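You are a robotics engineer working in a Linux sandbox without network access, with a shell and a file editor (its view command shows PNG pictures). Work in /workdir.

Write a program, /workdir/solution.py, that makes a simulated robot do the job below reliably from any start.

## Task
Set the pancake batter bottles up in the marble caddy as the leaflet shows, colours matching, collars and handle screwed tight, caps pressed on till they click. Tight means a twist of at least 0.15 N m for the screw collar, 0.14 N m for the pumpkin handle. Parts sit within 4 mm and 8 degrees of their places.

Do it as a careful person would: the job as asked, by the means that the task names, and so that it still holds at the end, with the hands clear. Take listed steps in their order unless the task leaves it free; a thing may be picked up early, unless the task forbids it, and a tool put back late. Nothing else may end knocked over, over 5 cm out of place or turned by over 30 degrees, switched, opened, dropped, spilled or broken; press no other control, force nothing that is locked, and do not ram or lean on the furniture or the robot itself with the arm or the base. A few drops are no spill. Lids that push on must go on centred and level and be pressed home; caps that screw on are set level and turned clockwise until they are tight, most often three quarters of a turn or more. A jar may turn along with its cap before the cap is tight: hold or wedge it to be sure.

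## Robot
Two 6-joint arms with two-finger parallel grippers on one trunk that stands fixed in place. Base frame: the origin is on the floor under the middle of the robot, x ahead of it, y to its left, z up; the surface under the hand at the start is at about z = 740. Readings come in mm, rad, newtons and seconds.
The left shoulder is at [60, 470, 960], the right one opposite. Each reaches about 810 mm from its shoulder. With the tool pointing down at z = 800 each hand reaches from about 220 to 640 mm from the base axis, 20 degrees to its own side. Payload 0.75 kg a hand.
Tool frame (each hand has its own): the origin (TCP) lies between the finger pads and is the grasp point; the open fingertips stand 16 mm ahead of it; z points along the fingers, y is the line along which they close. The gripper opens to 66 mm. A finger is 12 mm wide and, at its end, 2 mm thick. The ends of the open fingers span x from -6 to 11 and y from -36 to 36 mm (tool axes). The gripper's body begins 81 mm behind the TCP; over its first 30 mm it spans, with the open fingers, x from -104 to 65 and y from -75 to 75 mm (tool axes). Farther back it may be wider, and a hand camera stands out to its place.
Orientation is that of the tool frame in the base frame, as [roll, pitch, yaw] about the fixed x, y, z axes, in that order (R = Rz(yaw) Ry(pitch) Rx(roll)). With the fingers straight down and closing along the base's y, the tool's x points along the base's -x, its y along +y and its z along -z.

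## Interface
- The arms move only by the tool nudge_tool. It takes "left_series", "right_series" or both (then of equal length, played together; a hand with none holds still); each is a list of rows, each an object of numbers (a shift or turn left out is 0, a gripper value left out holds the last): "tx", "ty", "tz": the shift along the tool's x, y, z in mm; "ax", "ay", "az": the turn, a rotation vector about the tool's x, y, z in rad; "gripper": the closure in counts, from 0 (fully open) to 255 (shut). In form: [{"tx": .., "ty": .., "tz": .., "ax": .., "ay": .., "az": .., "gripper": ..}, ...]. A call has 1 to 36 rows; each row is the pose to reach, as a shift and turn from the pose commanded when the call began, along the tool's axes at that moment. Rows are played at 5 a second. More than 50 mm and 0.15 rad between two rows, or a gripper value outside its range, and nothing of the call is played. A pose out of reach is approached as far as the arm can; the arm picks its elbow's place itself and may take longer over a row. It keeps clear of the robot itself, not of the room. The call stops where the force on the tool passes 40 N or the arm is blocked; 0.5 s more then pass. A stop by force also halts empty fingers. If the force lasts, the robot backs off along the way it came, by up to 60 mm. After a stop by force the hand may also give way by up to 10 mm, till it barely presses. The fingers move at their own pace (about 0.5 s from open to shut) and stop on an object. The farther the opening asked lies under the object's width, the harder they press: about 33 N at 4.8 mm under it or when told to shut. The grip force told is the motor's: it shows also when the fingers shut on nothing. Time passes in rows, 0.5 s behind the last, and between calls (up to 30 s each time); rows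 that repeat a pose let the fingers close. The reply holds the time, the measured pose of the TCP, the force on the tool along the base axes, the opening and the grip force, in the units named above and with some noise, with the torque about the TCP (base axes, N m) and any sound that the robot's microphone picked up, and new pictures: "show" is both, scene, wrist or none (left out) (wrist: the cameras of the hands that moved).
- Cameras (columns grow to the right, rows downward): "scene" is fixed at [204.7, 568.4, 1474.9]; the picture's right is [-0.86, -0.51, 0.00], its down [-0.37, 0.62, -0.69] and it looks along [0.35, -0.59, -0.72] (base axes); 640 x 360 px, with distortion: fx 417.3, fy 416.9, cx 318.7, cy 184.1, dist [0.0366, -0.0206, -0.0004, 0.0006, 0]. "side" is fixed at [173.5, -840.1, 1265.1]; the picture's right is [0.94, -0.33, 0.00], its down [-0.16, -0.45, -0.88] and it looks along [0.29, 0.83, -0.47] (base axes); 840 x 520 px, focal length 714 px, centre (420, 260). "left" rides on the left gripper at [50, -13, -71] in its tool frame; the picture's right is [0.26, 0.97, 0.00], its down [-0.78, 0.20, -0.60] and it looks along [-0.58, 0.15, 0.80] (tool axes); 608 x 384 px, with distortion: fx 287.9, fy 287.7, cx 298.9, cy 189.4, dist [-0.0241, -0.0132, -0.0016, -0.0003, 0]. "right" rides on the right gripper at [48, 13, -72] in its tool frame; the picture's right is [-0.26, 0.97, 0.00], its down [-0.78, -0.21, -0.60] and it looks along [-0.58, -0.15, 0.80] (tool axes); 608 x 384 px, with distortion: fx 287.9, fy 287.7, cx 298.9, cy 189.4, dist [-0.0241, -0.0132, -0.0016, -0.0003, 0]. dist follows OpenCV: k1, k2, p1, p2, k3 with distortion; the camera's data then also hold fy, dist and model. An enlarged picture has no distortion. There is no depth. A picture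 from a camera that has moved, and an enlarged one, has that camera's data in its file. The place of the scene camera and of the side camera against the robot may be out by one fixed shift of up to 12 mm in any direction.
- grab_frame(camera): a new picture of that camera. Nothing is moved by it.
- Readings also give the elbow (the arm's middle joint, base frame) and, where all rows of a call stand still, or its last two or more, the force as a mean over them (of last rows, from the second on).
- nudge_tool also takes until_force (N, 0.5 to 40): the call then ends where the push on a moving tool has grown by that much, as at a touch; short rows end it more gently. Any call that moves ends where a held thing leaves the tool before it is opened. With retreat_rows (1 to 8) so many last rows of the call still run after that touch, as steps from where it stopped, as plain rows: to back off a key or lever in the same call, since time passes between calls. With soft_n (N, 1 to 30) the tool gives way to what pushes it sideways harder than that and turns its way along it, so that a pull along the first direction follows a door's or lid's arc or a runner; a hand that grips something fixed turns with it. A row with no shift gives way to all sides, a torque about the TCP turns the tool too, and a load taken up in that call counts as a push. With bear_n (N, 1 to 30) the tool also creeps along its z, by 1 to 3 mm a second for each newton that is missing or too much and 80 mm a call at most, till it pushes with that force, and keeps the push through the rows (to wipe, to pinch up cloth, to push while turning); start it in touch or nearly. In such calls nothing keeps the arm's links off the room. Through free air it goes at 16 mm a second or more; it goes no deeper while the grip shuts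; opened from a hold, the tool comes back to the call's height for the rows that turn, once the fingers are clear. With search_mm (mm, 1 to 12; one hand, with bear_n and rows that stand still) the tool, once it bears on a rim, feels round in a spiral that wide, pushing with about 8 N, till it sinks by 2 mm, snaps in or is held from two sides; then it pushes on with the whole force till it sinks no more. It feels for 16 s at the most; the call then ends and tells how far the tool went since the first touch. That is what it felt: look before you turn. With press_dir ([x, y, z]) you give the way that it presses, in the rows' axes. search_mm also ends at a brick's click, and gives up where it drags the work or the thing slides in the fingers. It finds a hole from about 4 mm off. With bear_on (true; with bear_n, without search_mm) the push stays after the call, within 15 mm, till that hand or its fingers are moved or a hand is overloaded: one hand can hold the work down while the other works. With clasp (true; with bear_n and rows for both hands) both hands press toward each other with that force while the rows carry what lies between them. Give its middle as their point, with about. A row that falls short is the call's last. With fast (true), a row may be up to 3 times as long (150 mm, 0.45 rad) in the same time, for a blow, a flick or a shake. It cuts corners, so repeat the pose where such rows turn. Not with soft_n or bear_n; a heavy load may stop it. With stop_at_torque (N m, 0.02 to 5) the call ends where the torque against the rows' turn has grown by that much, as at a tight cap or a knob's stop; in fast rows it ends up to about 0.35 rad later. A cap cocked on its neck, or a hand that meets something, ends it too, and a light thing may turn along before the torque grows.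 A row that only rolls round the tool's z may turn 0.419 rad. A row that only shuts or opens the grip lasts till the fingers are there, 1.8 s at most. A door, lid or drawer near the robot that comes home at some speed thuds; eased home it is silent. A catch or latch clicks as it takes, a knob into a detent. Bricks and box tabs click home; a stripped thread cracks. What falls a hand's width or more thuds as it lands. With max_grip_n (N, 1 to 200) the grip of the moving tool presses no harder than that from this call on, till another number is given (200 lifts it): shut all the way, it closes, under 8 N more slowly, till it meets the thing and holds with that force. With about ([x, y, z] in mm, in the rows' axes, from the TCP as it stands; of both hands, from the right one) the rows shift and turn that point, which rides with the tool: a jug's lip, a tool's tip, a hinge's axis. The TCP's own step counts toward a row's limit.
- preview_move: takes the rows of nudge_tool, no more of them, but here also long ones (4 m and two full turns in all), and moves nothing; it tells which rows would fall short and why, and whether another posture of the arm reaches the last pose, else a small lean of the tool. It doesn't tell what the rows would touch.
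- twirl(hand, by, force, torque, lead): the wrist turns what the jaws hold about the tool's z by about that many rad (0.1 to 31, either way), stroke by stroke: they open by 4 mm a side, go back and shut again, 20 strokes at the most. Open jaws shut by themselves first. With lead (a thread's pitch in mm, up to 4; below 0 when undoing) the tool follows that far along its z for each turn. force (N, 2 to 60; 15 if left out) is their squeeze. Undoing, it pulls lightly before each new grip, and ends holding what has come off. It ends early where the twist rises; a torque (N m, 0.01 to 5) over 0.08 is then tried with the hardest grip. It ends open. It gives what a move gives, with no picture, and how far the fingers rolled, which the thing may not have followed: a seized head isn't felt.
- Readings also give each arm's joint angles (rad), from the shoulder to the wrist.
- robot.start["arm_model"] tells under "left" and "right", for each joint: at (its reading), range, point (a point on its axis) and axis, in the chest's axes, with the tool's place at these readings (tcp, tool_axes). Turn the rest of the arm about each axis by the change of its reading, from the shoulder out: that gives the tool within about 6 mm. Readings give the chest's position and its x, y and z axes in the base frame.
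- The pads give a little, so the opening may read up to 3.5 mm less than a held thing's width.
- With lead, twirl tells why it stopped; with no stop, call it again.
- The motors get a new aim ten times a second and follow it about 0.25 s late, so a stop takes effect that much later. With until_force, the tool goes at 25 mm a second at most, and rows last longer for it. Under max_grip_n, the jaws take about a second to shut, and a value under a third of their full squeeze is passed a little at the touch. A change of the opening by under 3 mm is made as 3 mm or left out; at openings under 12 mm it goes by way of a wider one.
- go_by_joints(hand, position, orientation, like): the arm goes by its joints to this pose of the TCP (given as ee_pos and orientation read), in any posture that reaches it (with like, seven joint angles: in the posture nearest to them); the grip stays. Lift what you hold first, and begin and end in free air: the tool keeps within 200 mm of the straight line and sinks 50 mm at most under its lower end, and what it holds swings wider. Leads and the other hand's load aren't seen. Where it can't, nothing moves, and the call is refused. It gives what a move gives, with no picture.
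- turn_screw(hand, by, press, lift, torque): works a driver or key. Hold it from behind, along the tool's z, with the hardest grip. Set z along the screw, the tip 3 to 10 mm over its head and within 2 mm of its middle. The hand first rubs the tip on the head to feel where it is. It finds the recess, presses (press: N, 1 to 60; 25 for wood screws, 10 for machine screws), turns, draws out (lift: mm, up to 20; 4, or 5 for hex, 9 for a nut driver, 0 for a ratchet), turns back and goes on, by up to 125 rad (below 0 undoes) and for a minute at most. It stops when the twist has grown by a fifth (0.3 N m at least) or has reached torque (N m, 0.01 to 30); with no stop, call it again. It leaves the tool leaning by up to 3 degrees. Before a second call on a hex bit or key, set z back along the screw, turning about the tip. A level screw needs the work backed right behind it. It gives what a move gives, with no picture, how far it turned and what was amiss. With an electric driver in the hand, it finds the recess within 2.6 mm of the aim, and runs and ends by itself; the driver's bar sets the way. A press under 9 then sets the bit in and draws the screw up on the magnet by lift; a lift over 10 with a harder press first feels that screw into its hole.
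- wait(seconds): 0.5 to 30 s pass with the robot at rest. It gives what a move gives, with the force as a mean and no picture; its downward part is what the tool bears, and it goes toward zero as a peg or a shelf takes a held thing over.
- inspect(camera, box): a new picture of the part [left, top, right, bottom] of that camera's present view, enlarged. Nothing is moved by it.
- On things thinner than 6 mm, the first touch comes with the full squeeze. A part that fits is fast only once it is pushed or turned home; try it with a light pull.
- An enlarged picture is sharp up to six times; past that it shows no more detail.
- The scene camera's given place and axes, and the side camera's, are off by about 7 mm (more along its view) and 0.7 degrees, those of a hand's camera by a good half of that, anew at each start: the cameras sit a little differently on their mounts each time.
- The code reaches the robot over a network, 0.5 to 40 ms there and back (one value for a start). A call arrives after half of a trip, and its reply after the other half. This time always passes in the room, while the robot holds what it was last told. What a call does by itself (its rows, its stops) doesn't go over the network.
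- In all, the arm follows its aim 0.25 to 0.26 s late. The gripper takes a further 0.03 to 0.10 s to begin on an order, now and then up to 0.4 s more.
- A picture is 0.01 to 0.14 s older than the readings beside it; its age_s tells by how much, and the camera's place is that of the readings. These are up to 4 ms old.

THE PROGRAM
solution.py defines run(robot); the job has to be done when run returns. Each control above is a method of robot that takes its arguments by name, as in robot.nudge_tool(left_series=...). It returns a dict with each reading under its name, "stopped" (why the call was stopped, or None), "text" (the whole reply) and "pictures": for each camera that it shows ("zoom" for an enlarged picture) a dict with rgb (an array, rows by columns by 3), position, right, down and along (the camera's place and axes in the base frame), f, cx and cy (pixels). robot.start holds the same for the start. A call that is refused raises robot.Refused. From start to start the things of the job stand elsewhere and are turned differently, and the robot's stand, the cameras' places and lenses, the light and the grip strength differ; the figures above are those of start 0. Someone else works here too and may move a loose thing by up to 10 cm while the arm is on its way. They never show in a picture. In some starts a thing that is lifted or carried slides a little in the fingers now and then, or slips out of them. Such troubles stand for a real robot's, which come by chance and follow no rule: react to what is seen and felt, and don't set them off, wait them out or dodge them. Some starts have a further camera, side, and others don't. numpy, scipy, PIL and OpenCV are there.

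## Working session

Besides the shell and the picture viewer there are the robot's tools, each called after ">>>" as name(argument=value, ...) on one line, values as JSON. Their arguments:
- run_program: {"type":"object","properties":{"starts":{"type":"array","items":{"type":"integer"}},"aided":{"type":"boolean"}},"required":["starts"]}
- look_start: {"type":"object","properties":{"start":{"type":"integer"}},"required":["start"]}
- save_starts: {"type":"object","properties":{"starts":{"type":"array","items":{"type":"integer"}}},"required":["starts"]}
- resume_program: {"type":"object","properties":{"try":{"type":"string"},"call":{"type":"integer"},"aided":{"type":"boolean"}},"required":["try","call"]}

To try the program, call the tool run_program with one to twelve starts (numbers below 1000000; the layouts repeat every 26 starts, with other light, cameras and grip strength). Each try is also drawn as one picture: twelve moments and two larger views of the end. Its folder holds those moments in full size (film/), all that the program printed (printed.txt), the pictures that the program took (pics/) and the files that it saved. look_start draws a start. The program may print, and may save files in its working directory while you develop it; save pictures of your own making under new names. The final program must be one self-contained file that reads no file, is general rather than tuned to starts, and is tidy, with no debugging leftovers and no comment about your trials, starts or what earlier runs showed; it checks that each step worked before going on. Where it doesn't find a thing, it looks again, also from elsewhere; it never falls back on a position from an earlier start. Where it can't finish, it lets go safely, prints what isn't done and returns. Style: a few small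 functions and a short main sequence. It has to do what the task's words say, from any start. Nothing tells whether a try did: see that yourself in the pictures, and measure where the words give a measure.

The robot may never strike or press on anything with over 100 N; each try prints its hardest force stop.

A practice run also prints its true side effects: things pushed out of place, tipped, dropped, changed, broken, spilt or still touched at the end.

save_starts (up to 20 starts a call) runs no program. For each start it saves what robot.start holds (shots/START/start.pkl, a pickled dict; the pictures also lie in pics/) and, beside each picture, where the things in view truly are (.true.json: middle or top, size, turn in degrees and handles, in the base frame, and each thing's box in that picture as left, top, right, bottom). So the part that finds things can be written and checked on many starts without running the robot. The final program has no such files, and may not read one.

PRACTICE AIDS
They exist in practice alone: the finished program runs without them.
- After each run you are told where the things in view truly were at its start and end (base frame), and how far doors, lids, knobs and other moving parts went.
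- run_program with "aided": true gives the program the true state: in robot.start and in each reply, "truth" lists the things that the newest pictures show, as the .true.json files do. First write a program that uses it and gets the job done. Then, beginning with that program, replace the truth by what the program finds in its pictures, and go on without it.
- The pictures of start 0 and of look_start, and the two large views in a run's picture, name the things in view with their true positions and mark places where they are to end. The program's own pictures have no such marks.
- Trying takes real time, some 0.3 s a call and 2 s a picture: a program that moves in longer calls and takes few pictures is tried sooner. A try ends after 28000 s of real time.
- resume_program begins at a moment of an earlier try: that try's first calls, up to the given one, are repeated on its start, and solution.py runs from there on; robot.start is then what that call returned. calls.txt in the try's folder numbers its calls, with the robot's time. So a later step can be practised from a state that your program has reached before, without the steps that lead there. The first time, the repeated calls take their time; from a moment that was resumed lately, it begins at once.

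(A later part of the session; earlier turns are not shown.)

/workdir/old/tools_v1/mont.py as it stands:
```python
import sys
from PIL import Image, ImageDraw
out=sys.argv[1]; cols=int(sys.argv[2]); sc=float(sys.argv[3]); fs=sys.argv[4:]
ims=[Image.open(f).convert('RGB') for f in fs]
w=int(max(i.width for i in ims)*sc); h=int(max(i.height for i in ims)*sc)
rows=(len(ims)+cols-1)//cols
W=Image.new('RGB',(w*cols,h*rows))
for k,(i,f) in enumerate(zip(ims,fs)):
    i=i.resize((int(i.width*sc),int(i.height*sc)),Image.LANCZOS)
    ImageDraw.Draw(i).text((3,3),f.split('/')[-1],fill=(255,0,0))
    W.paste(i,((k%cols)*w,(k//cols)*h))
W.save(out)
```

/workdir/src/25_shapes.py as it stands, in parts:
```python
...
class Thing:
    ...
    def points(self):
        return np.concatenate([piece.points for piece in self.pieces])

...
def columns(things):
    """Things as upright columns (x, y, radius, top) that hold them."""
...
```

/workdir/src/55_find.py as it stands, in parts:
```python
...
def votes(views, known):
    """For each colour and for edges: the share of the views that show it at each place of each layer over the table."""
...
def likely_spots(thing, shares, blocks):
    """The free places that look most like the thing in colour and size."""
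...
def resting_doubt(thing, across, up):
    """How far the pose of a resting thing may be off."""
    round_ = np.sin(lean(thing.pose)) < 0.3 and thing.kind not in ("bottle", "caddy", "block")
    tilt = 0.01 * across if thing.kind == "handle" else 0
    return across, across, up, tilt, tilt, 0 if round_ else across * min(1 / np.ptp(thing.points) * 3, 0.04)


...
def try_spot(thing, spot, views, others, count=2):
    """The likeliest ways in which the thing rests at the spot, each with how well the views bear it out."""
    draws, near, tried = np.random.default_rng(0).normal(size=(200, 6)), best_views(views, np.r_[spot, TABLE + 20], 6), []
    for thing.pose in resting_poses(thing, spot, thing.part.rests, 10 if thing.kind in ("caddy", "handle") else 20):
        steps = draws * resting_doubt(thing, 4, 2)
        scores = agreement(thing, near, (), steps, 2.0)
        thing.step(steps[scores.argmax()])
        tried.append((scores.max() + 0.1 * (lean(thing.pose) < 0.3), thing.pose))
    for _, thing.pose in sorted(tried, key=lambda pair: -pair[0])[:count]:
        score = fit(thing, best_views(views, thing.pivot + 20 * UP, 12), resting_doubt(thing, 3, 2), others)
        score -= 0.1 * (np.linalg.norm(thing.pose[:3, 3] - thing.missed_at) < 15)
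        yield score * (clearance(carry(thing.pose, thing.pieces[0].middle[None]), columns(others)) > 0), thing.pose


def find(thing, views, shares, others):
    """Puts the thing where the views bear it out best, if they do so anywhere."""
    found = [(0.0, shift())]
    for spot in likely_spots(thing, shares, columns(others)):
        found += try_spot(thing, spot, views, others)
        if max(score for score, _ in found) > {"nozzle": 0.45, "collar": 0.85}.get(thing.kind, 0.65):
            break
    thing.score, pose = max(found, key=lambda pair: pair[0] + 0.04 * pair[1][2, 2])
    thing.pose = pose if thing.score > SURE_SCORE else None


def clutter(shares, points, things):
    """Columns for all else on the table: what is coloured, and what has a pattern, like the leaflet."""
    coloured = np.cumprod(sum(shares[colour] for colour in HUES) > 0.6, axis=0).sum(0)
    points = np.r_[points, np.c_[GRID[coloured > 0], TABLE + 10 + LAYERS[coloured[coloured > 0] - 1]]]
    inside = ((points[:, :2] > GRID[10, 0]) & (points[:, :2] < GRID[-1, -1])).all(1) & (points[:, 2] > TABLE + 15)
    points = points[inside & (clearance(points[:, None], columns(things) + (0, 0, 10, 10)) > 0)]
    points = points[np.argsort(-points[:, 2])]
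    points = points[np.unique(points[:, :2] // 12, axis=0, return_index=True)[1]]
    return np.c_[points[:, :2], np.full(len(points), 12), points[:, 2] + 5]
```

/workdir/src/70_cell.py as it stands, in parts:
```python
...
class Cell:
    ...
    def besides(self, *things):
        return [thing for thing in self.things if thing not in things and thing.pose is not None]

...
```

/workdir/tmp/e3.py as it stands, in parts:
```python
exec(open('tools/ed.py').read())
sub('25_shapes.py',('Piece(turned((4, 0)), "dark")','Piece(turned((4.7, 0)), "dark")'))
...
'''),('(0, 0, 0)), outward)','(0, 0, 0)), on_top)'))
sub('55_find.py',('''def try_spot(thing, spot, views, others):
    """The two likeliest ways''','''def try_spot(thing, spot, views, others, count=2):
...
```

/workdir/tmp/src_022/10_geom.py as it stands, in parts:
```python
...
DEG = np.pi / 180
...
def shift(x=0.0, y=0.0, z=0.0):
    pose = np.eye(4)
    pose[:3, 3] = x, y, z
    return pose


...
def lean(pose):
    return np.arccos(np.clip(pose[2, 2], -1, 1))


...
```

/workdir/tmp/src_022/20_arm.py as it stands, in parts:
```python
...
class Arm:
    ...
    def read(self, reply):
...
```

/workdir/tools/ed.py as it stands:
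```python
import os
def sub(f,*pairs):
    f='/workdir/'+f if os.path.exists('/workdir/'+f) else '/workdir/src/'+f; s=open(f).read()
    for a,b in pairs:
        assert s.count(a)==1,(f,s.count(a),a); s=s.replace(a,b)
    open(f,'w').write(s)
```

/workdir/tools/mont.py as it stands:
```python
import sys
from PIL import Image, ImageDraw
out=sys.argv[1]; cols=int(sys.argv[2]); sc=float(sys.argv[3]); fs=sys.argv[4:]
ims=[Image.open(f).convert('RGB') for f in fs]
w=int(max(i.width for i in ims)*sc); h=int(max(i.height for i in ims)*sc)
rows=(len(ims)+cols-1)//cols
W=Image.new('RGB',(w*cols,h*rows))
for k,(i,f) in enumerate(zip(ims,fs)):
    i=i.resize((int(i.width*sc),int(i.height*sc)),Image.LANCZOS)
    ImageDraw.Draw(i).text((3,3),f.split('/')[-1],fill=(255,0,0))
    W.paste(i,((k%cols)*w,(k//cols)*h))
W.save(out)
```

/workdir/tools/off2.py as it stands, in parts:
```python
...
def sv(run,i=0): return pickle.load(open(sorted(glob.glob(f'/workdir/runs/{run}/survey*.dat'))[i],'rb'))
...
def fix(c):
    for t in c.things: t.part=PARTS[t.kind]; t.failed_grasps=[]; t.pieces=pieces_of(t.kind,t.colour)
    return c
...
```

>>> run_program(starts=[1,2,4,6,9,11], aided=true)

```text
start 1: the program ran to its end; ended at 830 s after 347 calls; force stops 2, the hardest at 45 N; side effects: none; picture: runs/024_start1/film.png
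truly, at the start (base frame, mm): batter bottle middle [361.0, 332.0, 795.0], turned 172.0 degrees; piping nozzle middle [421.0, 276.0, 759.0], turned 102.0 degrees; batter bottle middle [510.0, 255.0, 795.0], turned 100.0 degrees; piping nozzle middle [258.0, -83.0, 759.0], turned 39.0 degrees; batter bottle middle [375.0, 62.0, 795.0], turned -166.0 degrees; piping nozzle middle [545.0, -46.0, 759.0], turned -79.0 degrees; screw collar middle [490.0, -210.0, 750.0], turned 153.0 degrees; nozzle cap middle [586.0, -295.0, 751.0], turned -88.0 degrees; screw collar middle [470.0, -98.0, 750.0], turned 39.0 degrees; nozzle cap middle [600.0, -143.0, 751.0], turned -58.0 degrees; screw collar middle [693.0, -198.0, 750.0], turned 154.0 degrees; nozzle cap middle [348.0, -54.0, 751.0], turned -12.0 degrees; pumpkin handle middle [735.0, 413.0, 755.0], turned 43.0 degrees; marble caddy middle [540.0, 90.0, 765.0], turned -90.0 degrees
truly, at the end (base frame, mm): batter bottle middle [361.0, 332.0, 795.0], turned 172.0 degrees; piping nozzle middle [299.0, 114.0, 759.0], turned -118.0 degrees; batter bottle middle [288.0, 150.0, 795.0], turned -96.0 degrees; piping nozzle middle [258.0, -83.0, 759.0], turned 39.0 degrees; batter bottle middle [375.0, 62.0, 795.0], turned -166.0 degrees; piping nozzle middle [393.0, -128.0, 748.0], turned -94.0 degrees; screw collar middle [490.0, -210.0, 750.0], turned 153.0 degrees; nozzle cap middle [586.0, -295.0, 751.0], turned -88.0 degrees; screw collar middle [294.0, 55.0, 750.0], turned 109.0 degrees; nozzle cap middle [600.0, -143.0, 751.0], turned -58.0 degrees; screw collar middle [693.0, -198.0, 750.0], turned 154.0 degrees; nozzle cap middle [342.0, -55.0, 751.0], turned -13.0 degrees; pumpkin handle middle [735.0, 413.0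, 755.0], turned 43.0 degrees; sugar pumpkin middle [430.0, 540.0, 769.0], turned -90.0 degrees; fence biscuit middle [430.0, 622.0, 771.0], turned -90.0 degrees; bat biscuit middle [485.0, 630.0, 781.0], turned -90.0 degrees
Trouble: the left arm was stopped: stopped in row 4 (left hand): the force on the tool passed its limit at 45 N (the readings are from after the stop); the commanded pose is now the measured one.
Trouble: the left arm was stopped: stopped in row 4 (left hand): the force on the tool passed its limit at 42 N (the readings are from after the stop); the commanded pose is now the measured one.

start 2: the program ran to its end; ended at 849 s after 341 calls; force stops 0; side effects: none; picture: runs/024_start2/film.png
truly, at the start (base frame, mm): batter bottle middle [483.0, 230.0, 795.0], turned -19.0 degrees; piping nozzle middle [348.0, -40.0, 759.0], turned 173.0 degrees; batter bottle middle [645.0, 88.0, 795.0], turned 6.0 degrees; piping nozzle middle [264.0, -213.0, 759.0], turned -124.0 degrees; batter bottle middle [511.0, 81.0, 795.0], turned -99.0 degrees; piping nozzle middle [587.0, -299.0, 759.0], turned 122.0 degrees; screw collar middle [627.0, -408.0, 750.0], turned 7.0 degrees; nozzle cap middle [657.0, -285.0, 751.0], turned 145.0 degrees; screw collar middle [318.0, -327.0, 750.0], turned 143.0 degrees; nozzle cap middle [406.0, -68.0, 751.0], turned -8.0 degrees; screw collar middle [385.0, -186.0, 750.0], turned -96.0 degrees; nozzle cap middle [469.0, -195.0, 751.0], turned -101.0 degrees; pumpkin handle middle [567.0, 241.0, 755.0], turned 165.0 degrees; sugar pumpkin middle [430.0, 390.0, 769.0], turned -90.0 degrees; marble caddy middle [540.0, -60.0, 765.0], turned -90.0 degrees; handle rest middle [650.0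, 240.0, 760.0], turned -90.0 degrees
truly, at the end (base frame, mm): batter bottle middle [415.0, 50.0, 762.0], turned -82.0 degrees; piping nozzle middle [348.0, -40.0, 759.0], turned 173.0 degrees; batter bottle middle [645.0, 88.0, 795.0], turned 6.0 degrees; piping nozzle middle [264.0, -213.0, 759.0], turned -124.0 degrees; batter bottle middle [511.0, 81.0, 795.0], turned -99.0 degrees; piping nozzle middle [302.0, -151.0, 759.0], turned 105.0 degrees; screw collar middle [304.0, 3.0, 750.0], turned 95.0 degrees; nozzle cap middle [350.0, 50.0, 751.0], turned -98.0 degrees; screw collar middle [318.0, -327.0, 750.0], turned 143.0 degrees; nozzle cap middle [406.0, -68.0, 751.0], turned -8.0 degrees; screw collar middle [385.0, -186.0, 750.0], turned -96.0 degrees; nozzle cap middle [469.0, -195.0, 751.0], turned -101.0 degrees; pumpkin handle middle [567.0, 241.0, 755.0], turned 165.0 degrees; sugar pumpkin middle [430.0, 390.0, 769.0], turned -90.0 degrees; bat biscuit middle [485.0, 480.0, 781.0], turned -90.0 degrees; roof biscuit middle [540.0, 480.0, 792.0], turned -90.0 degrees
Trouble: no way to take up the orange bottle.
Trouble: no way to take up the orange bottle.
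Trouble: no way to take up the orange bottle.

start 4: the program ran to its end; ended at 686 s after 326 calls; force stops 0; side effects: none; picture: runs/024_start4/film.png
truly, at the start (base frame, mm): batter bottle middle [760.0, 318.0, 795.0], turned 119.0 degrees; piping nozzle middle [467.0, -241.0, 759.0], turned 90.0 degrees; batter bottle middle [554.0, 164.0, 795.0], turned 49.0 degrees; piping nozzle middle [490.0, -150.0, 759.0], turned -167.0 degrees; batter bottle middle [337.0, 64.0, 795.0], turned -43.0 degrees; piping nozzle middle [701.0, -345.0, 759.0], turned 154.0 degrees; screw collar middle [546.0, -307.0, 750.0], turned 160.0 degrees; nozzle cap middle [566.0, -167.0, 751.0], turned 52.0 degrees; screw collar middle [326.0, -230.0, 750.0], turned -25.0 degrees; nozzle cap middle [433.0, -163.0, 751.0], turned -136.0 degrees; screw collar middle [322.0, -10.0, 750.0], turned -156.0 degrees; nozzle cap middle [584.0, -250.0, 751.0], turned 4.0 degrees; pumpkin handle middle [338.0, 226.0, 755.0], turned 4.0 degrees; marble caddy middle [540.0, -10.0, 765.0], turned -90.0 degrees
truly, at the end (base frame, mm): batter bottle middle [292.0, 3.0, 795.0], turned -135.0 degrees; piping nozzle middle [382.0, -158.0, 748.0], turned 30.0 degrees; batter bottle middle [554.0, 164.0, 795.0], turned 49.0 degrees; piping nozzle middle [490.0, -150.0, 759.0], turned -167.0 degrees; batter bottle middle [337.0, 64.0, 795.0], turned -43.0 degrees; piping nozzle middle [343.0, -148.0, 759.0], turned -114.0 degrees; screw collar middle [546.0, -307.0, 750.0], turned 160.0 degrees; nozzle cap middle [295.0, -103.0, 751.0], turned 27.0 degrees; screw collar middle [326.0, -230.0, 750.0], turned -25.0 degrees; nozzle cap middle [433.0, -163.0, 751.0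], turned -136.0 degrees; screw collar middle [391.0, -51.0, 750.0], turned 106.0 degrees; nozzle cap middle [584.0, -250.0, 751.0], turned 4.0 degrees; pumpkin handle middle [338.0, 226.0, 755.0], turned 4.0 degrees; sugar pumpkin middle [430.0, 440.0, 769.0], turned -90.0 degrees; fence biscuit middle [430.0, 522.0, 771.0], turned -90.0 degrees; bat biscuit middle [485.0, 530.0, 781.0], turned -90.0 degrees

start 6: the program ran to its end; ended at 871 s after 363 calls; force stops 0; side effects: none; picture: runs/024_start6/film.png
truly, at the start (base frame, mm): batter bottle middle [514.0, 201.0, 795.0], turned -56.0 degrees; piping nozzle middle [589.0, -159.0, 759.0], turned -3.0 degrees; batter bottle middle [422.0, 141.0, 795.0], turned -61.0 degrees; piping nozzle middle [353.0, -48.0, 759.0], turned 76.0 degrees; batter bottle middle [396.0, 257.0, 795.0], turned 33.0 degrees; piping nozzle middle [541.0, -243.0, 759.0], turned -31.0 degrees; screw collar middle [415.0, -231.0, 750.0], turned -72.0 degrees; nozzle cap middle [724.0, -327.0, 751.0], turned -62.0 degrees; screw collar middle [445.0, -161.0, 750.0], turned 148.0 degrees; nozzle cap middle [608.0, -220.0, 751.0], turned -10.0 degrees; screw collar middle [473.0, -301.0, 750.0], turned 113.0 degrees; nozzle cap middle [288.0, -201.0, 751.0], turned 69.0 degrees; pumpkin handle middle [538.0, 367.0, 766.0], turned 36.0 degrees; marble caddy middle [540.0, -10.0, 765.0], turned -90.0 degrees; sugar pumpkin middle [404.0, 435.0, 769.0], turned -86.0 degrees; handle rest middle [650.0, 290.0, 760.0], turned -90.0 degrees
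truly, at the end (base frame, mm): batter bottle middle [514.0, 201.0, 795.0], turned -56.0 degrees; piping nozzle middle [589.0, -159.0, 759.0], turned -3.0 degrees; batter bottle middle [422.0, 141.0, 795.0], turned -61.0 degrees; piping nozzle middle [389.0, -23.0, 759.0], turned 86.0 degrees; batter bottle middle [334.0, 154.0, 795.0], turned 100.0 degrees; piping nozzle middle [335.0, -145.0, 759.0], turned -54.0 degrees; screw collar middle [415.0, -231.0, 750.0], turned -72.0 degrees; nozzle cap middle [333.0, 53.0, 751.0], turned -131.0 degrees; screw collar middle [445.0, -161.0, 750.0], turned 148.0 degrees; nozzle cap middle [608.0, -220.0, 751.0], turned -10.0 degrees; screw collar middle [334.0, -45.0, 750.0], turned -2.0 degrees; nozzle cap middle [288.0, -201.0, 751.0], turned 69.0 degrees; pumpkin handle middle [538.0, 367.0, 766.0], turned 36.0 degrees; sugar pumpkin middle [404.0, 435.0, 769.0], turned -86.0 degrees; fence biscuit middle [398.0, 517.0, 771.0], turned -86.0 degrees; bat biscuit middle [452.0, 529.0, 781.0], turned -86.0 degrees

start 9: the program ran to its end; ended at 619 s after 310 calls; force stops 0; side effects: none; picture: runs/024_start9/film.png
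truly, at the start (base frame, mm): batter bottle middle [375.0, 276.0, 795.0], turned 98.0 degrees; piping nozzle middle [615.0, -185.0, 759.0], turned -25.0 degrees; batter bottle middle [480.0, 358.0, 795.0], turned 24.0 degrees; piping nozzle middle [433.0, -89.0, 759.0], turned -31.0 degrees; batter bottle middle [389.0, 136.0, 795.0], turned -176.0 degrees; piping nozzle middle [484.0, -93.0, 759.0], turned -6.0 degrees; screw collar middle [291.0, -29.0, 750.0], turned -64.0 degrees; nozzle cap middle [386.0, -171.0, 751.0], turned 36.0 degrees; screw collar middle [318.0, 134.0, 750.0], turned 102.0 degrees; nozzle cap middle [542.0, -222.0, 751.0], turned -140.0 degrees; screw collar middle [565.0, -107.0, 750.0], turned -136.0 degrees; nozzle cap middle [362.0, -129.0, 751.0], turned -160.0 degrees; pumpkin handle middle [575.0, 327.0, 755.0], turned 169.0 degrees; marble caddy middle [540.0, 90.0, 765.0], turned -90.0 degrees; sugar pumpkin middle [430.0, 540.0, 769.0], turned -90.0 degrees
truly, at the end (base frame, mm): batter bottle middle [375.0, 276.0, 795.0], turned 98.0 degrees; piping nozzle middle [615.0, -185.0, 759.0], turned -25.0 degrees; batter bottle middle [291.0, 48.0, 795.0], turned 170.0 degrees; piping nozzle middle [433.0, -89.0, 759.0], turned -31.0 degrees; batter bottle middle [389.0, 136.0, 795.0], turned -176.0 degrees; piping nozzle middle [291.0, -151.0, 759.0], turned 138.0 degrees; screw collar middle [291.0, -29.0, 750.0], turned -64.0 degrees; nozzle cap middle [342.0, 48.0, 751.0], turned 76.0 degrees; screw collar middle [318.0, 134.0, 750.0], turned 102.0 degrees; nozzle cap middle [542.0, -222.0, 751.0], turned -140.0 degrees; screw collar middle [391.0, -4.0, 750.0], turned 158.0 degrees; nozzle cap middle [362.0, -129.0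, 751.0], turned -160.0 degrees; pumpkin handle middle [575.0, 327.0, 755.0], turned 169.0 degrees; sugar pumpkin middle [430.0, 540.0, 769.0], turned -90.0 degrees; fence biscuit middle [430.0, 622.0, 771.0], turned -90.0 degrees; bat biscuit middle [485.0, 630.0, 781.0], turned -90.0 degrees

start 11: the program ran to its end; ended at 784 s after 321 calls; force stops 0; side effects: none; picture: runs/024_start11/film.png
truly, at the start (base frame, mm): batter bottle middle [614.0, 90.0, 795.0], turned -114.0 degrees; piping nozzle middle [388.0, -25.0, 759.0], turned 124.0 degrees; batter bottle middle [576.0, 305.0, 795.0], turned -102.0 degrees; piping nozzle middle [352.0, -296.0, 759.0], turned 50.0 degrees; batter bottle middle [537.0, 238.0, 795.0], turned -178.0 degrees; piping nozzle middle [675.0, -380.0, 759.0], turned -137.0 degrees; screw collar middle [577.0, -208.0, 750.0], turned -13.0 degrees; nozzle cap middle [404.0, -228.0, 751.0], turned -26.0 degrees; screw collar middle [621.0, -285.0, 750.0], turned 13.0 degrees; nozzle cap middle [539.0, -265.0, 751.0], turned 39.0 degrees; screw collar middle [382.0, -121.0, 750.0], turned -40.0 degrees; nozzle cap middle [671.0, -264.0, 751.0], turned -34.0 degrees; pumpkin handle middle [641.0, 154.0, 755.0], turned -95.0 degrees; marble caddy middle [590.0, -60.0, 765.0], turned -90.0 degrees
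truly, at the end (base frame, mm): batter bottle middle [614.0, 90.0, 795.0], turned -114.0 degrees; piping nozzle middle [388.0, -25.0, 759.0], turned 124.0 degrees; batter bottle middle [399.0, 170.0, 762.0], turned 96.0 degrees; piping nozzle middle [290.0, -146.0, 759.0], turned 80.0 degrees; batter bottle middle [537.0, 238.0, 795.0], turned -178.0 degrees; piping nozzle middle [353.0, -43.0, 748.0], turned -31.0 degrees; screw collar middle [577.0, -208.0, 750.0], turned -13.0 degrees; nozzle cap middle [404.0, -228.0, 751.0], turned -26.0 degrees; screw collar middle [621.0, -285.0, 750.0], turned 13.0 degrees; nozzle cap middle [539.0, -265.0, 751.0], turned 39.0 degrees; screw collar middle [341.0, -96.0, 750.0], turned -87.0 degrees; nozzle cap middle [339.0, 54.0, 751.0], turned -115.0 degrees; pumpkin handle middle [641.0, 154.0, 755.0], turned -95.0 degrees; sugar pumpkin middle [480.0, 390.0, 769.0], turned -90.0 degrees; fence biscuit middle [480.0, 472.0, 771.0], turned -90.0 degrees; bat biscuit middle [535.0, 480.0, 781.0], turned -90.0 degrees
Trouble: the fingers missed the green bottle.
Trouble: the green bottle is not where it was.
Trouble: the fingers missed the green bottle.
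```

```bash
cd /workdir; for s in 1 2 4 6 9 11; do echo "=== $s"; grep -E "####|examined|state|FAILED|^ *way|NOT FOUND|found " runs/024_start$s/log.txt | grep -v saved | sed "s/^ *//; s/Failed//; s/'//g" | cut -c1-150; done
```

```text
=== 1
#### drop purple cap
state purple cap [341. -48. 740.] 0.0
way [left ease 1.06 slant 30 h 330>325]
#### fetched purple cap lean 0.8344468604375846
#### drop nozzle
found nozzle [259. -82. 735.] lean 0 score 0.41
NOT FOUND nozzle 0.32
examined nozzle [0.24 l104 h79, 0.20 l104 h83, 0.19 l104 h71, 0.19 l104 h-141, 0.18 l104 h-66, 0.18 l104 h-155, 0.15 l104 h108]
state nozzle [424. 274. 740.] 0.0
way [left ease 1.06 slant 20 h 80>315]
#### fetched nozzle lean 2.6010241812993558
#### drop green collar
found green collar [ 280. -136.  758.] lean 90 score 0.82
found nozzle [ 413. -131.  751.] lean 104 score 0.38
found nozzle [258. -83. 740.] lean 0 score 0.43
examined green collar [0.85 l90 h-97, 0.85 l90 h-97, 0.85 l90 h-97, 0.59 l90 h83, 0.59 l90 h83, 0.59 l90 h83, 0.44 l90 h95]
examined nozzle [0.46 l104 h-163, 0.42 l104 h-163, 0.38 l104 h-171, 0.23 l104 h90, 0.22 l104 h-20, 0.21 l104 h-142, 0.19 l104 h-44]
examined nozzle [0.30 l104 h-112, 0.25 l104 h-111, 0.22 l104 h73, 0.20 l104 h-157, 0.18 l104 h166, 0.18 l104 h46, 0.17 l104 h-148]
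state green collar [ 280. -137.  761.] 89.99999928118285
way [right ease 0.73 slant 50 h 350>5]
#### fetched green collar lean 1.1659315528304608
#### drop green bottle
FAILED (the left arm was stopped: stopped in row 4 (left hand): the held thing left the tool; the commanded pose is now the measured one)
found green bottle [512. 254. 740.] lean 0 score 0.81
found nozzle [290. 149. 741.] lean 0 score 0.46
found nozzle [258. -82. 737.] lean 0 score 0.47
examined nozzle [0.24 l104 h-155, 0.23 l104 h27, 0.22 l104 h-162, 0.22 l104 h26, 0.17 l104 h85, 0.15 l104 h47, 0.14 l104 h-25]
examined nozzle [0.21 l104 h-147, 0.20 l104 h75, 0.20 l104 h80, 0.18 l104 h-163, 0.18 l104 h119, 0.17 l104 h85, 0.16 l104 h-35]
state green bottle [512. 254. 740.] 5.533085616490782e-06
way [left ease 1.07 slant 20 h 45>315]
#### fetched green bottle lean 1.1105499887794925
FAILED (the left arm was stopped: stopped in row 4 (left hand): the force on the tool passed its limit at 45 N (the readings are from after the stop);
FAILED (the left arm was stopped: stopped in row 4 (left hand): the force on the tool passed its limit at 42 N (the readings are from after the stop);
NOT FOUND nozzle 0.37
found nozzle [260. -82. 735.] lean 0 score 0.40
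NOT FOUND nozzle 0.37
examined nozzle [0.21 l104 h80, 0.21 l104 h-166, 0.21 l104 h-142, 0.19 l104 h-80, 0.19 l104 h119, 0.17 l104 h68, 0.16 l104 h86]
state green bottle [290. 150. 740.] 3.078324659199975e-06
way [left ease 1.07 slant 20 h 45>315]
#### fetched green bottle lean 0.26517638366082585
=== 2
#### drop orange cap
found orange cap [ 351. -154.  749.] lean 90 score 0.83
examined orange cap [0.77 l90 h-177, 0.77 l90 h-177, 0.77 l90 h-177, 0.57 l90 h166, 0.57 l90 h164, 0.49 l90 h10, 0.49 l90 h9]
state orange cap [ 350. -155.  749.] 90.00000002678419
way [right ease 0.58 slant -80 h 185>180]
way [right ease 0.38 slant 55 h 5>45]
way [right ease 1.06 slant 25 h 350>45]
#### fetched orange cap lean 0.2655369647116581
#### drop nozzle
found nozzle [399. 146. 747.] lean 104 score 0.42
examined nozzle [0.63 l104 h-142, 0.53 l104 h-142, 0.42 l104 h-155, 0.34 l104 h-171, 0.28 l104 h8, 0.26 l104 h57, 0.24 l104 h-89]
state nozzle [398. 144. 753.] 103.99999948315413
way [left ease 0.69 slant 65 h 0>0]
way [right ease 1.06 slant 20 h 145>40]
#### fetched nozzle lean 1.5238300404893301
#### drop orange collar
found orange collar [289.  10. 758.] lean 90 score 0.89
examined orange collar [0.80 l90 h-52, 0.80 l90 h-52, 0.80 l90 h-52, 0.80 l90 h-52, 0.76 l90 h127, 0.76 l90 h127, 0.76 l90 h127]
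state orange collar [289.  13. 760.] 89.99999864534074
way [right ease 0.73 slant 50 h 0>105]
#### fetched orange collar lean 0.6489887811676949
#### drop orange bottle
found orange bottle [404.  76. 761.] lean 90 score 0.62
state orange bottle [404.  76. 761.] 89.9999999378972
FAILED (no way to take up the orange bottle)
state orange bottle [404.  76. 762.] 89.99999967958689
FAILED (no way to take up the orange bottle)
state orange bottle [404.  75. 761.] 89.99999882894052
FAILED (no way to take up the orange bottle)
=== 4
#### drop orange cap
state orange cap [ 340. -100.  740.] 0.0
way [left ease 1.05 slant 30 h 295>315]
#### fetched orange cap lean 1.0914483151255407
#### drop nozzle
NOT FOUND nozzle 0.35
state nozzle [ 697. -349.  740.] 0.0
way [right ease 1.06 slant 35 h 25>15]
#### fetched nozzle lean 2.361966483687649
#### drop purple collar
found purple collar [324. -34. 741.] lean 0 score 0.83
found nozzle [ 371. -140.  753.] lean 104 score 0.42
examined purple collar [0.89 l180 h-49, 0.65 l0 h-96, 0.35 l90 h-165, 0.33 l90 h151, 0.31 l90 h93, 0.31 l90 h93, 0.31 l90 h17]
examined nozzle [0.66 l104 h-69, 0.66 l104 h-69, 0.36 l104 h117, 0.35 l104 h-52, 0.34 l104 h124, 0.33 l104 h86, 0.32 l104 h125]
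state purple collar [323. -35. 760.] 179.99999914622634
way [right ease 0.66 slant 140 h 40>5]
way [left ease 0.26 slant 60 h 20>285]
#### fetched purple collar lean 2.328499699487509
#### drop orange bottle
found orange bottle [249. -58. 762.] lean 90 score 0.85
found orange cap [ 291. -103.  740.] lean 0 score 0.78
examined orange cap [0.77 l0 h-129, 0.46 l180 h33, 0.38 l90 h-89, 0.38 l90 h-89, 0.34 l90 h6, 0.34 l90 h91, 0.34 l90 h6]
state orange bottle [249. -58. 762.] 89.99999840365291
way [right ease 0.30 slant 60 h 5>95]
#### fetched orange bottle lean 0.4631913280063777
=== 6
#### drop orange cap
found orange cap [284. -71. 748.] lean 90 score 0.86
found nozzle [373. -31. 740.] lean 0 score 0.59
examined orange cap [0.79 l90 h-21, 0.79 l90 h-21, 0.79 l90 h-21, 0.79 l90 h-21, 0.68 l90 h161, 0.68 l90 h161, 0.68 l90 h161]
examined nozzle [0.26 l104 h-8, 0.23 l104 h-8, 0.20 l104 h-156, 0.17 l104 h85, 0.17 l104 h68, 0.16 l104 h-115, 0.16 l104 h125]
state orange cap [284. -71. 747.] 89.9999997362211
way [right ease 0.13 slant 55 h 0>45]
way [left ease 1.06 slant 25 h 290>315]
#### fetched orange cap lean 0.2503438732506769
#### drop nozzle
found nozzle [384. -31. 739.] lean 0 score 0.49
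found nozzle [317.  -5. 753.] lean 104 score 0.44
examined nozzle [0.22 l104 h-172, 0.18 l104 h-176, 0.15 l104 h170, 0.12 l104 h-36, 0.11 l104 h61, 0.11 l104 h-53, 0.10 l104 h1]
examined nozzle [0.61 l104 h-78, 0.61 l104 h-78, 0.45 l104 h-85, 0.42 l104 h84, 0.42 l104 h85, 0.27 l104 h114, 0.27 l104 h105]
state nozzle [321.  -6. 752.] 104.00000074377334
way [right ease 0.46 slant 65 h 0>0]
way [right ease 1.09 slant 20 h 175>40]
#### fetched nozzle lean 2.9470596675121685
#### drop purple collar
found purple collar [372. -68. 760.] lean 180 score 0.93
found nozzle [384. -31. 740.] lean 0 score 0.41
examined purple collar [0.88 l180 h-129, 0.68 l0 h66, 0.37 l90 h-24, 0.34 l90 h54, 0.33 l90 h-48, 0.33 l90 h-134, 0.28 l90 h116]
examined nozzle [0.23 l104 h-139, 0.22 l104 h48, 0.18 l104 h59, 0.16 l104 h6, 0.13 l104 h147, 0.12 l104 h-144, 0.11 l104 h-9]
state purple collar [371. -67. 759.] 179.99999704244132
way [right ease 0.78 slant 145 h 160>0]
way [left ease 0.73 slant 50 h 160>335]
#### fetched purple collar lean 0.38810873450640976
#### drop purple bottle
found purple bottle [286. 107. 761.] lean 90 score 0.84
found nozzle [396. -29. 740.] lean 0 score 0.51
examined nozzle [0.19 l104 h-3, 0.17 l104 h-176, 0.16 l104 h113, 0.15 l104 h121, 0.13 l104 h-53, 0.13 l104 h-10, 0.12 l104 h11]
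state purple bottle [286. 107. 761.] 89.99999885594706
way [left ease 0.36 slant 55 h 20>290]
#### fetched purple bottle lean 2.705385252304257
=== 9
#### drop orange cap
state orange cap [292.  52. 740.] 0.0
way [left ease 1.07 slant 15 h 330>325]
#### fetched orange cap lean 1.1749754229255047
#### drop nozzle
state nozzle [ 291. -149.  739.] 0.0
way [right ease 1.06 slant 35 h 345>50]
#### fetched nozzle lean 0.7895476984169363
#### drop purple collar
found purple collar [370.   6. 742.] lean 0 score 0.88
examined purple collar [0.89 l180 h98, 0.74 l0 h-145, 0.41 l90 h-11, 0.40 l90 h-10, 0.38 l90 h-134, 0.34 l90 h-156, 0.34 l90 h-141]
state purple collar [370.   5. 760.] 180.0
way [right ease 0.66 slant 140 h 155>0]
way [left ease 0.73 slant 50 h 145>20]
#### fetched purple collar lean 1.2358698590960453
#### drop green bottle
state green bottle [292.  48. 740.] 3.1945284701301985e-06
way [left ease 1.08 slant 20 h 50>320]
#### fetched green bottle lean 0.922296883530775
=== 11
#### drop purple cap
found purple cap [245.  54. 749.] lean 90 score 0.84
examined purple cap [0.65 l90 h14, 0.65 l90 h14, 0.65 l90 h14, 0.65 l90 h14, 0.65 l90 h14, 0.60 l90 h-166, 0.60 l90 h-166]
state purple cap [244.  54. 748.] 89.99999981744135
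way [left ease 0.45 slant 55 h 0>45]
way [right ease 0.86 slant 45 h 50>40]
#### fetched purple cap lean 0.2482184052473677
#### drop nozzle
NOT FOUND nozzle 0.26
state nozzle [ 352. -298.  739.] 0.0
way [right ease 1.08 slant 20 h 125>35]
#### fetched nozzle lean 2.4421197904182357
#### drop purple collar
found purple collar [ 425. -136.  740.] lean 0 score 0.96
NOT FOUND nozzle 0.32
examined purple collar [0.88 l0 h29, 0.68 l180 h-141, 0.39 l90 h11, 0.38 l90 h8, 0.33 l90 h-81, 0.32 l90 h35, 0.30 l90 h72]
state purple collar [ 424. -135.  740.] 1.2074182697257333e-06
way [right ease 0.92 slant 45 h 15>45]
#### fetched purple collar lean 0.7920747482117565
#### drop green bottle
found green bottle [402. 189. 762.] lean 90 score 0.54
NOT FOUND nozzle 0.26
state green bottle [402. 189. 762.] 89.99999818650764
FAILED (the fingers missed the green bottle)
NOT FOUND nozzle 0.33
state green bottle [402. 189. 761.] 89.99999624026904
FAILED (the green bottle is not where it was)
found green bottle [402. 189. 762.] lean 90 score 0.43
NOT FOUND nozzle 0.35
state green bottle [402. 189. 762.] 89.9999986516141
FAILED (the fingers missed the green bottle)
```

```bash
cd /workdir; awk '/drop green bottle/{f=1} f' runs/024_start1/log.txt | grep -vE "fit (caddy|block|.*collar|.*cap|handle|nozzle)|watch az" | cut -c1-210 | head -48; ls runs/024_start1/x*.jpg runs/024_start6/x*.jpg; python tools/mont.py tmp/m.png 1 0.9 $(ls runs/024_start1/x*nozzle.jpg | sed -n 1,2p) $(ls runs/024_start6/x*nozzle.jpg | head -1)
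```

```text
 #### drop green bottle
 pick #220 t538 left green bottle [  0.  -0. 105.]
  fit green bottle 0.75 pivot [ 0.69 -0.37 -0.75] turn [ 0.   -0.    0.36]  v0223_bottle
  settle 1 [-0.51  0.08  2.59] [-0.1  0.5  0.3]
  settle 2 [ 0.15 -0.73  0.53] [ 0.1  0.1 -0.3]
    grip [512.6 252.9 845.5] F [-0.8  0.3  0.7] T [-0.03 -0.05  0.  ] -0.01 w 26.5 6.9
    grip [513.6 252.9 845.7] F [ 2.7  0.1 -0.6] T [-0.03  0.01  0.04] 0.05 w 26.0 23.0
     ! 231 nudge_tool stopped in row 4 (left hand): the held thing left the tool; the commanded pose is now the measured one []
  FAILED Failed('the left arm was stopped: stopped in row 4 (left hand): the held thing left the tool; the commanded pose is now the measured one')
 spill failed the left arm was stopped: stopped in row 4 (left hand): the held thing left the tool; the commanded pose is now the measured one
 withdraw #231 t552
 look_again #234 t557
  fit purple bottle 0.88 pivot [ 0.13 -0.17 -0.25] turn [-0.   -0.   -0.69] 
  fit green bottle 0.26 pivot [-1.96  0.3  -0.09] turn [ 0.   -0.    1.86] 
  fit orange bottle 0.81 pivot [-0.22 -0.2   0.39] turn [ 0.   -0.   -0.89] 
  found green bottle [512. 254. 740.] lean 0 score 0.81
  found nozzle [290. 149. 741.] lean 0 score 0.46
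  found nozzle [258. -82. 737.] lean 0 score 0.47
  examine #247 t590 nozzle
   examined nozzle ['0.24 l104 h-155', '0.23 l104 h27', '0.22 l104 h-162', '0.22 l104 h26', '0.17 l104 h85', '0.15 l104 h47', '0.14 l104 h-25']
  examine #256 t626 nozzle
   examined nozzle ['0.21 l104 h-147', '0.20 l104 h75', '0.20 l104 h80', '0.18 l104 h-163', '0.18 l104 h119', '0.17 l104 h85', '0.16 l104 h-35']
 == saved c0263_found t 647 cpu 115
    state green bottle [512. 254. 740.] 5.533085616490782e-06
 pick #263 t647 left green bottle [ -0.  -0. 105.]
  fit green bottle 0.72 pivot [-0.01  0.28 -0.55] turn [-0.   -0.   -0.52]  v0266_bottle
  settle 0 [-0.37 -0.93  3.24] [-0.5 -0.3  0.2]
  settle 0 [ 0.63 -0.69  1.  ] [-0.  -0.1  0. ]
    grip [511.  254.2 843.1] F [-0.4  1.   0.9] T [ 0.02 -0.05  0.02] 0.03 w 26.6 6.8
    grip [511.1 254.2 843.1] F [-0.7  0.4  1.9] T [ 0.06 -0.05  0.01] 0.01 w 26.2 23.4
 way [left ease 1.07 slant 20 h 45>315]
 fit green bottle 0.63 pivot [ 0.54  1.14 -0.23] turn [0.42 0.54 0.01]  v0274_bottle
 #### fetched green bottle lean 1.1105499887794925
 withdraw #274 t668
  set_down #275 t668 left [290. 150. 740.]
   fit green bottle 0.68 pivot [ 0.21  0.62 -0.16] turn [ 0.92  0.01 -0.  ]  v0278_bottle
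      ! 279 nudge_tool stopped in row 4 (left hand): the force on the tool passed its limit at 45 N (the readings are from after the stop); the commanded pose is now the measured one []
   FAILED Failed('the left arm was stopped: stopped in row 4 (left hand): the force on the tool passed its limit at 45 N (the readings are from after the stop); the commanded pose is now the measured one')
 withdraw #279 t676
  set_down #280 t677 left [290. 150. 740.]
   fit green bottle 0.69 pivot [-0.19 -0.06  0.38] turn [ 0.09 -0.7  -0.01]  v0283_bottle
      ! 284 nudge_tool stopped in row 4 (left hand): the force on the tool passed its limit at 42 N (the readings are from after the stop); the commanded pose is now the measured one []
   FAILED Failed('the left arm was stopped: stopped in row 4 (left hand): the force on the tool passed its limit at 42 N (the readings are from after the stop); the commanded pose is now the measured one')
 withdraw #284 t683
  set_down #285 t684 left [290. 150. 740.]
   fit green bottle 0.70 pivot [-0.27  0.19 -0.23] turn [-0.18  0.08  0.  ]  v0288_bottle
   settle 1 [ 1.28 -0.3   0.56] [-0.1  0.   0.6]
   let_go #290 t691 left green bottle
runs/024_start1/x0118_nozzle.jpg
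runs/024_start1/x0182_collar.jpg
runs/024_start1/x0189_nozzle.jpg
runs/024_start1/x0197_nozzle.jpg
runs/024_start1/x0256_nozzle.jpg
runs/024_start1/x0263_nozzle.jpg
runs/024_start1/x0315_nozzle.jpg
runs/024_start6/x0058_cap.jpg
runs/024_start6/x0065_nozzle.jpg
runs/024_start6/x0152_nozzle.jpg
runs/024_start6/x0159_nozzle.jpg
runs/024_start6/x0237_collar.jpg
runs/024_start6/x0244_nozzle.jpg
runs/024_start6/x0334_nozzle.jpg
```

View /workdir/tmp/m.png

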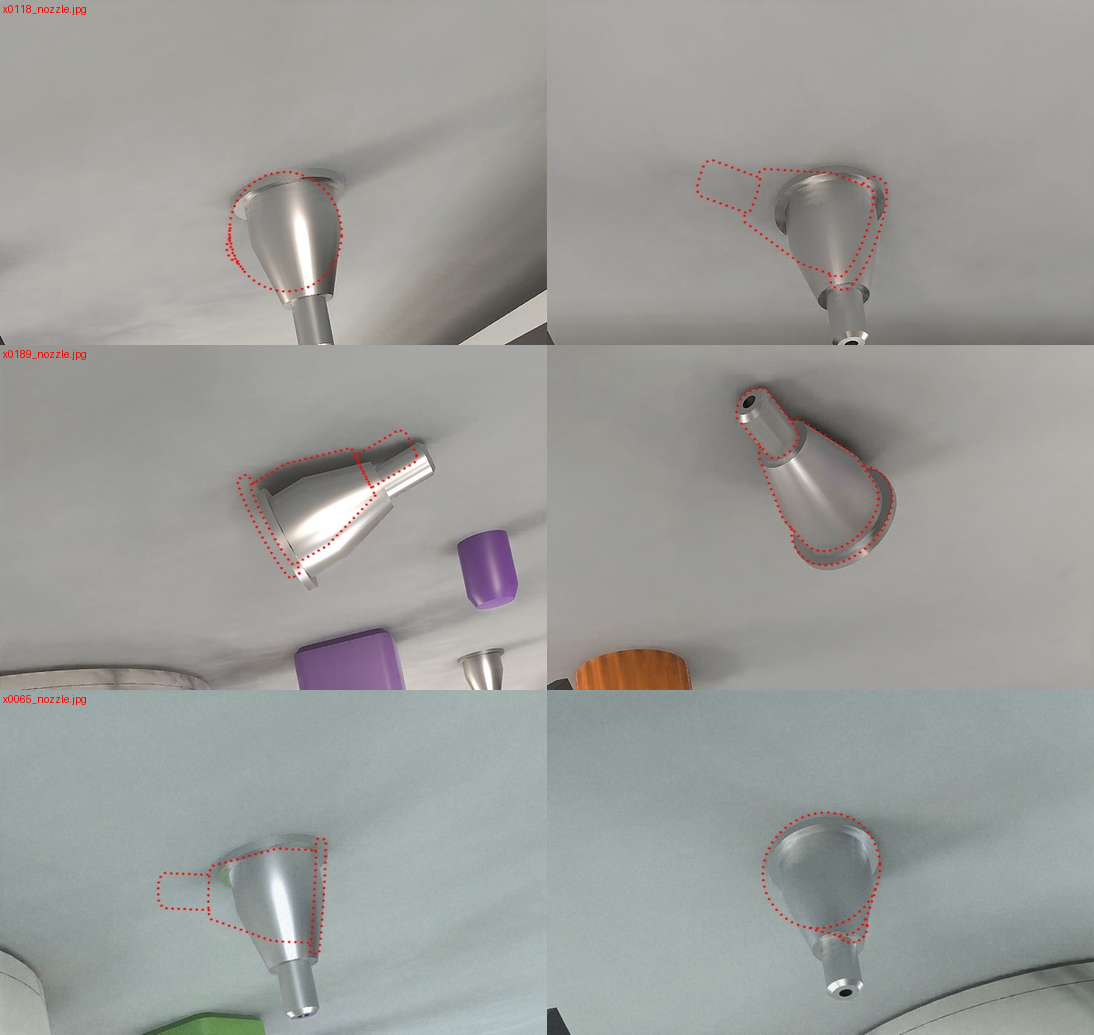

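```bash
cd /workdir; cat > tmp/e4.py <<'E'
exec(open('tools/ed.py').read())
s=open('src/55_find.py').read()
a=s.index('def find('); b=s.index('def clutter')
s=s[:a]+'''def candidates(thing, views, shares, others):
    """The thing's likeliest poses on the table, each with how well the views bear it out, the best first."""
    found = [(0.0, shift())]
    for spot in likely_spots(thing, shares, columns(others)):
        found.append(max(try_spot(thing, spot, views, others), key=lambda pair: pair[0] + 0.04 * pair[1][2, 2]))
        if found[-1][0] > {"nozzle": 0.45, "collar": 0.85}.get(thing.kind, 0.7):
            break
    return sorted(found, key=lambda pair: -pair[0] - 0.04 * pair[1][2, 2])


'''+s[b:]
open('src/55_find.py','w').write(s)
sub('55_find.py',('''        steps = draws * resting_doubt(thing, 4, 2)
''','''        steps = draws * resting_doubt(thing, 4, 2)
        steps[:, :2] += draws[:, 3:4] * thing.pose[:2, 2] * 15 * (thing.kind == "bottle")
'''))
E
python tmp/e4.py; cat > tmp/fl.py <<'E'
exec(open('/workdir/tools/off2.py').read())
for run,ii,kind,col,spot in eval(sys.argv[1]):
  for i in ii:
    c,views=sv(run,i); fix(c)
    for t in c.things:
        if t.kind==kind and t.colour==col and (t.pose is None or col or np.hypot(*(t.pose[:2,3]-spot))<60 or t.pose[2,3]>770): break
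    t.pose=None; t.missed_at=np.zeros(3); oth=c.besides(t); t0=time.time()
    r=candidates(t,views,votes(views,oth),oth); L=np.ptp(t.points[:,2])/2
    print(run,i,kind,*[f'{s:.2f} l{lean(p)/DEG:.0f} h{np.degrees(np.arctan2(p[1,2],p[0,2])):.0f} d{np.hypot(*((p@shift(z=L))[:2,3]-spot)):.0f} |' for s,p in r[:5]],f'{time.time()-t0:.0f}s',flush=True)
E
ls runs/024_start11/survey* | wc -l
(python tmp/fl.py "[('024_start11',(2,3,4,5,6),'nozzle',None,(353,-43)),('024_start2',(4,5),'bottle','orange',(415,50))]" > tmp/a.txt 2>&1 &
python tmp/fl.py "[('024_start1',(2,3,5),'nozzle',None,(393,-128)),('024_start4',(2,3),'nozzle',None,(382,-158)),('024_start11',(4,5),'bottle','green',(399,170)),('024_start4',(4,),'bottle','orange',(249,-58))]" > tmp/b.txt 2>&1; wait); cat tmp/a.txt tmp/b.txt
```

```text
7
024_start11 2 nozzle 0.26 l0 h176 d8 | 0.25 l104 h-159 d419 | 0.24 l104 h56 d390 | 0.23 l104 h-25 d710 | 0.20 l104 h38 d289 | 9s
024_start11 3 nozzle 0.32 l0 h179 d700 | 0.31 l0 h-75 d117 | 0.31 l104 h-68 d574 | 0.25 l0 h39 d7 | 0.27 l104 h68 d434 | 9s
024_start11 4 nozzle 0.28 l0 h161 d8 | 0.30 l104 h73 d430 | 0.21 l104 h65 d579 | 0.20 l104 h-152 d517 | 0.19 l104 h165 d396 | 9s
024_start11 5 nozzle 0.33 l0 h-138 d6 | 0.27 l104 h-20 d706 | 0.21 l104 h41 d287 | 0.19 l104 h-28 d308 | 0.19 l104 h22 d711 | 9s
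024_start11 6 nozzle 0.35 l0 h157 d696 | 0.32 l104 h31 d24 | 0.22 l0 h176 d423 | 0.24 l104 h-13 d530 | 0.22 l104 h-177 d255 | 9s
024_start2 4 bottle 0.88 l90 h98 d9 | 0.00 l0 h0 d418 | 2s
024_start2 5 bottle 0.88 l90 h98 d9 | 0.00 l0 h0 d418 | 2s
024_start1 2 nozzle 0.32 l104 h103 d313 | 0.27 l0 h150 d12 | 0.27 l104 h76 d656 | 0.27 l104 h-173 d719 | 0.26 l104 h-172 d730 | 9s
024_start1 3 nozzle 0.43 l0 h-1 d142 | 0.38 l104 h-170 d6 | 0.28 l104 h77 d692 | 0.19 l0 h99 d645 | 0.22 l104 h176 d732 | 7s
024_start1 5 nozzle 0.40 l0 h178 d141 | 0.37 l104 h-172 d6 | 0.28 l104 h98 d676 | 0.28 l104 h-174 d720 | 0.25 l104 h-80 d481 | 8s
024_start4 2 nozzle 0.35 l104 h98 d333 | 0.29 l104 h-152 d28 | 0.25 l104 h99 d851 | 0.20 l104 h-176 d653 | 0.20 l104 h178 d661 | 9s
024_start4 3 nozzle 0.56 l104 h78 d149 | 0.00 l0 h0 d413 | 2s
024_start11 4 bottle 0.54 l90 h-88 d36 | 0.30 l90 h-170 d525 | 0.30 l90 h-173 d535 | 0.23 l90 h-0 d537 | 0.15 l0 h147 d564 | 10s
024_start11 5 bottle 0.55 l90 h-88 d36 | 0.37 l90 h-6 d550 | 0.37 l90 h-6 d549 | 0.26 l90 h90 d540 | 0.24 l90 h-175 d517 | 10s
024_start4 4 bottle 0.85 l90 h4 d55 | 0.00 l0 h0 d256 | 2s
```

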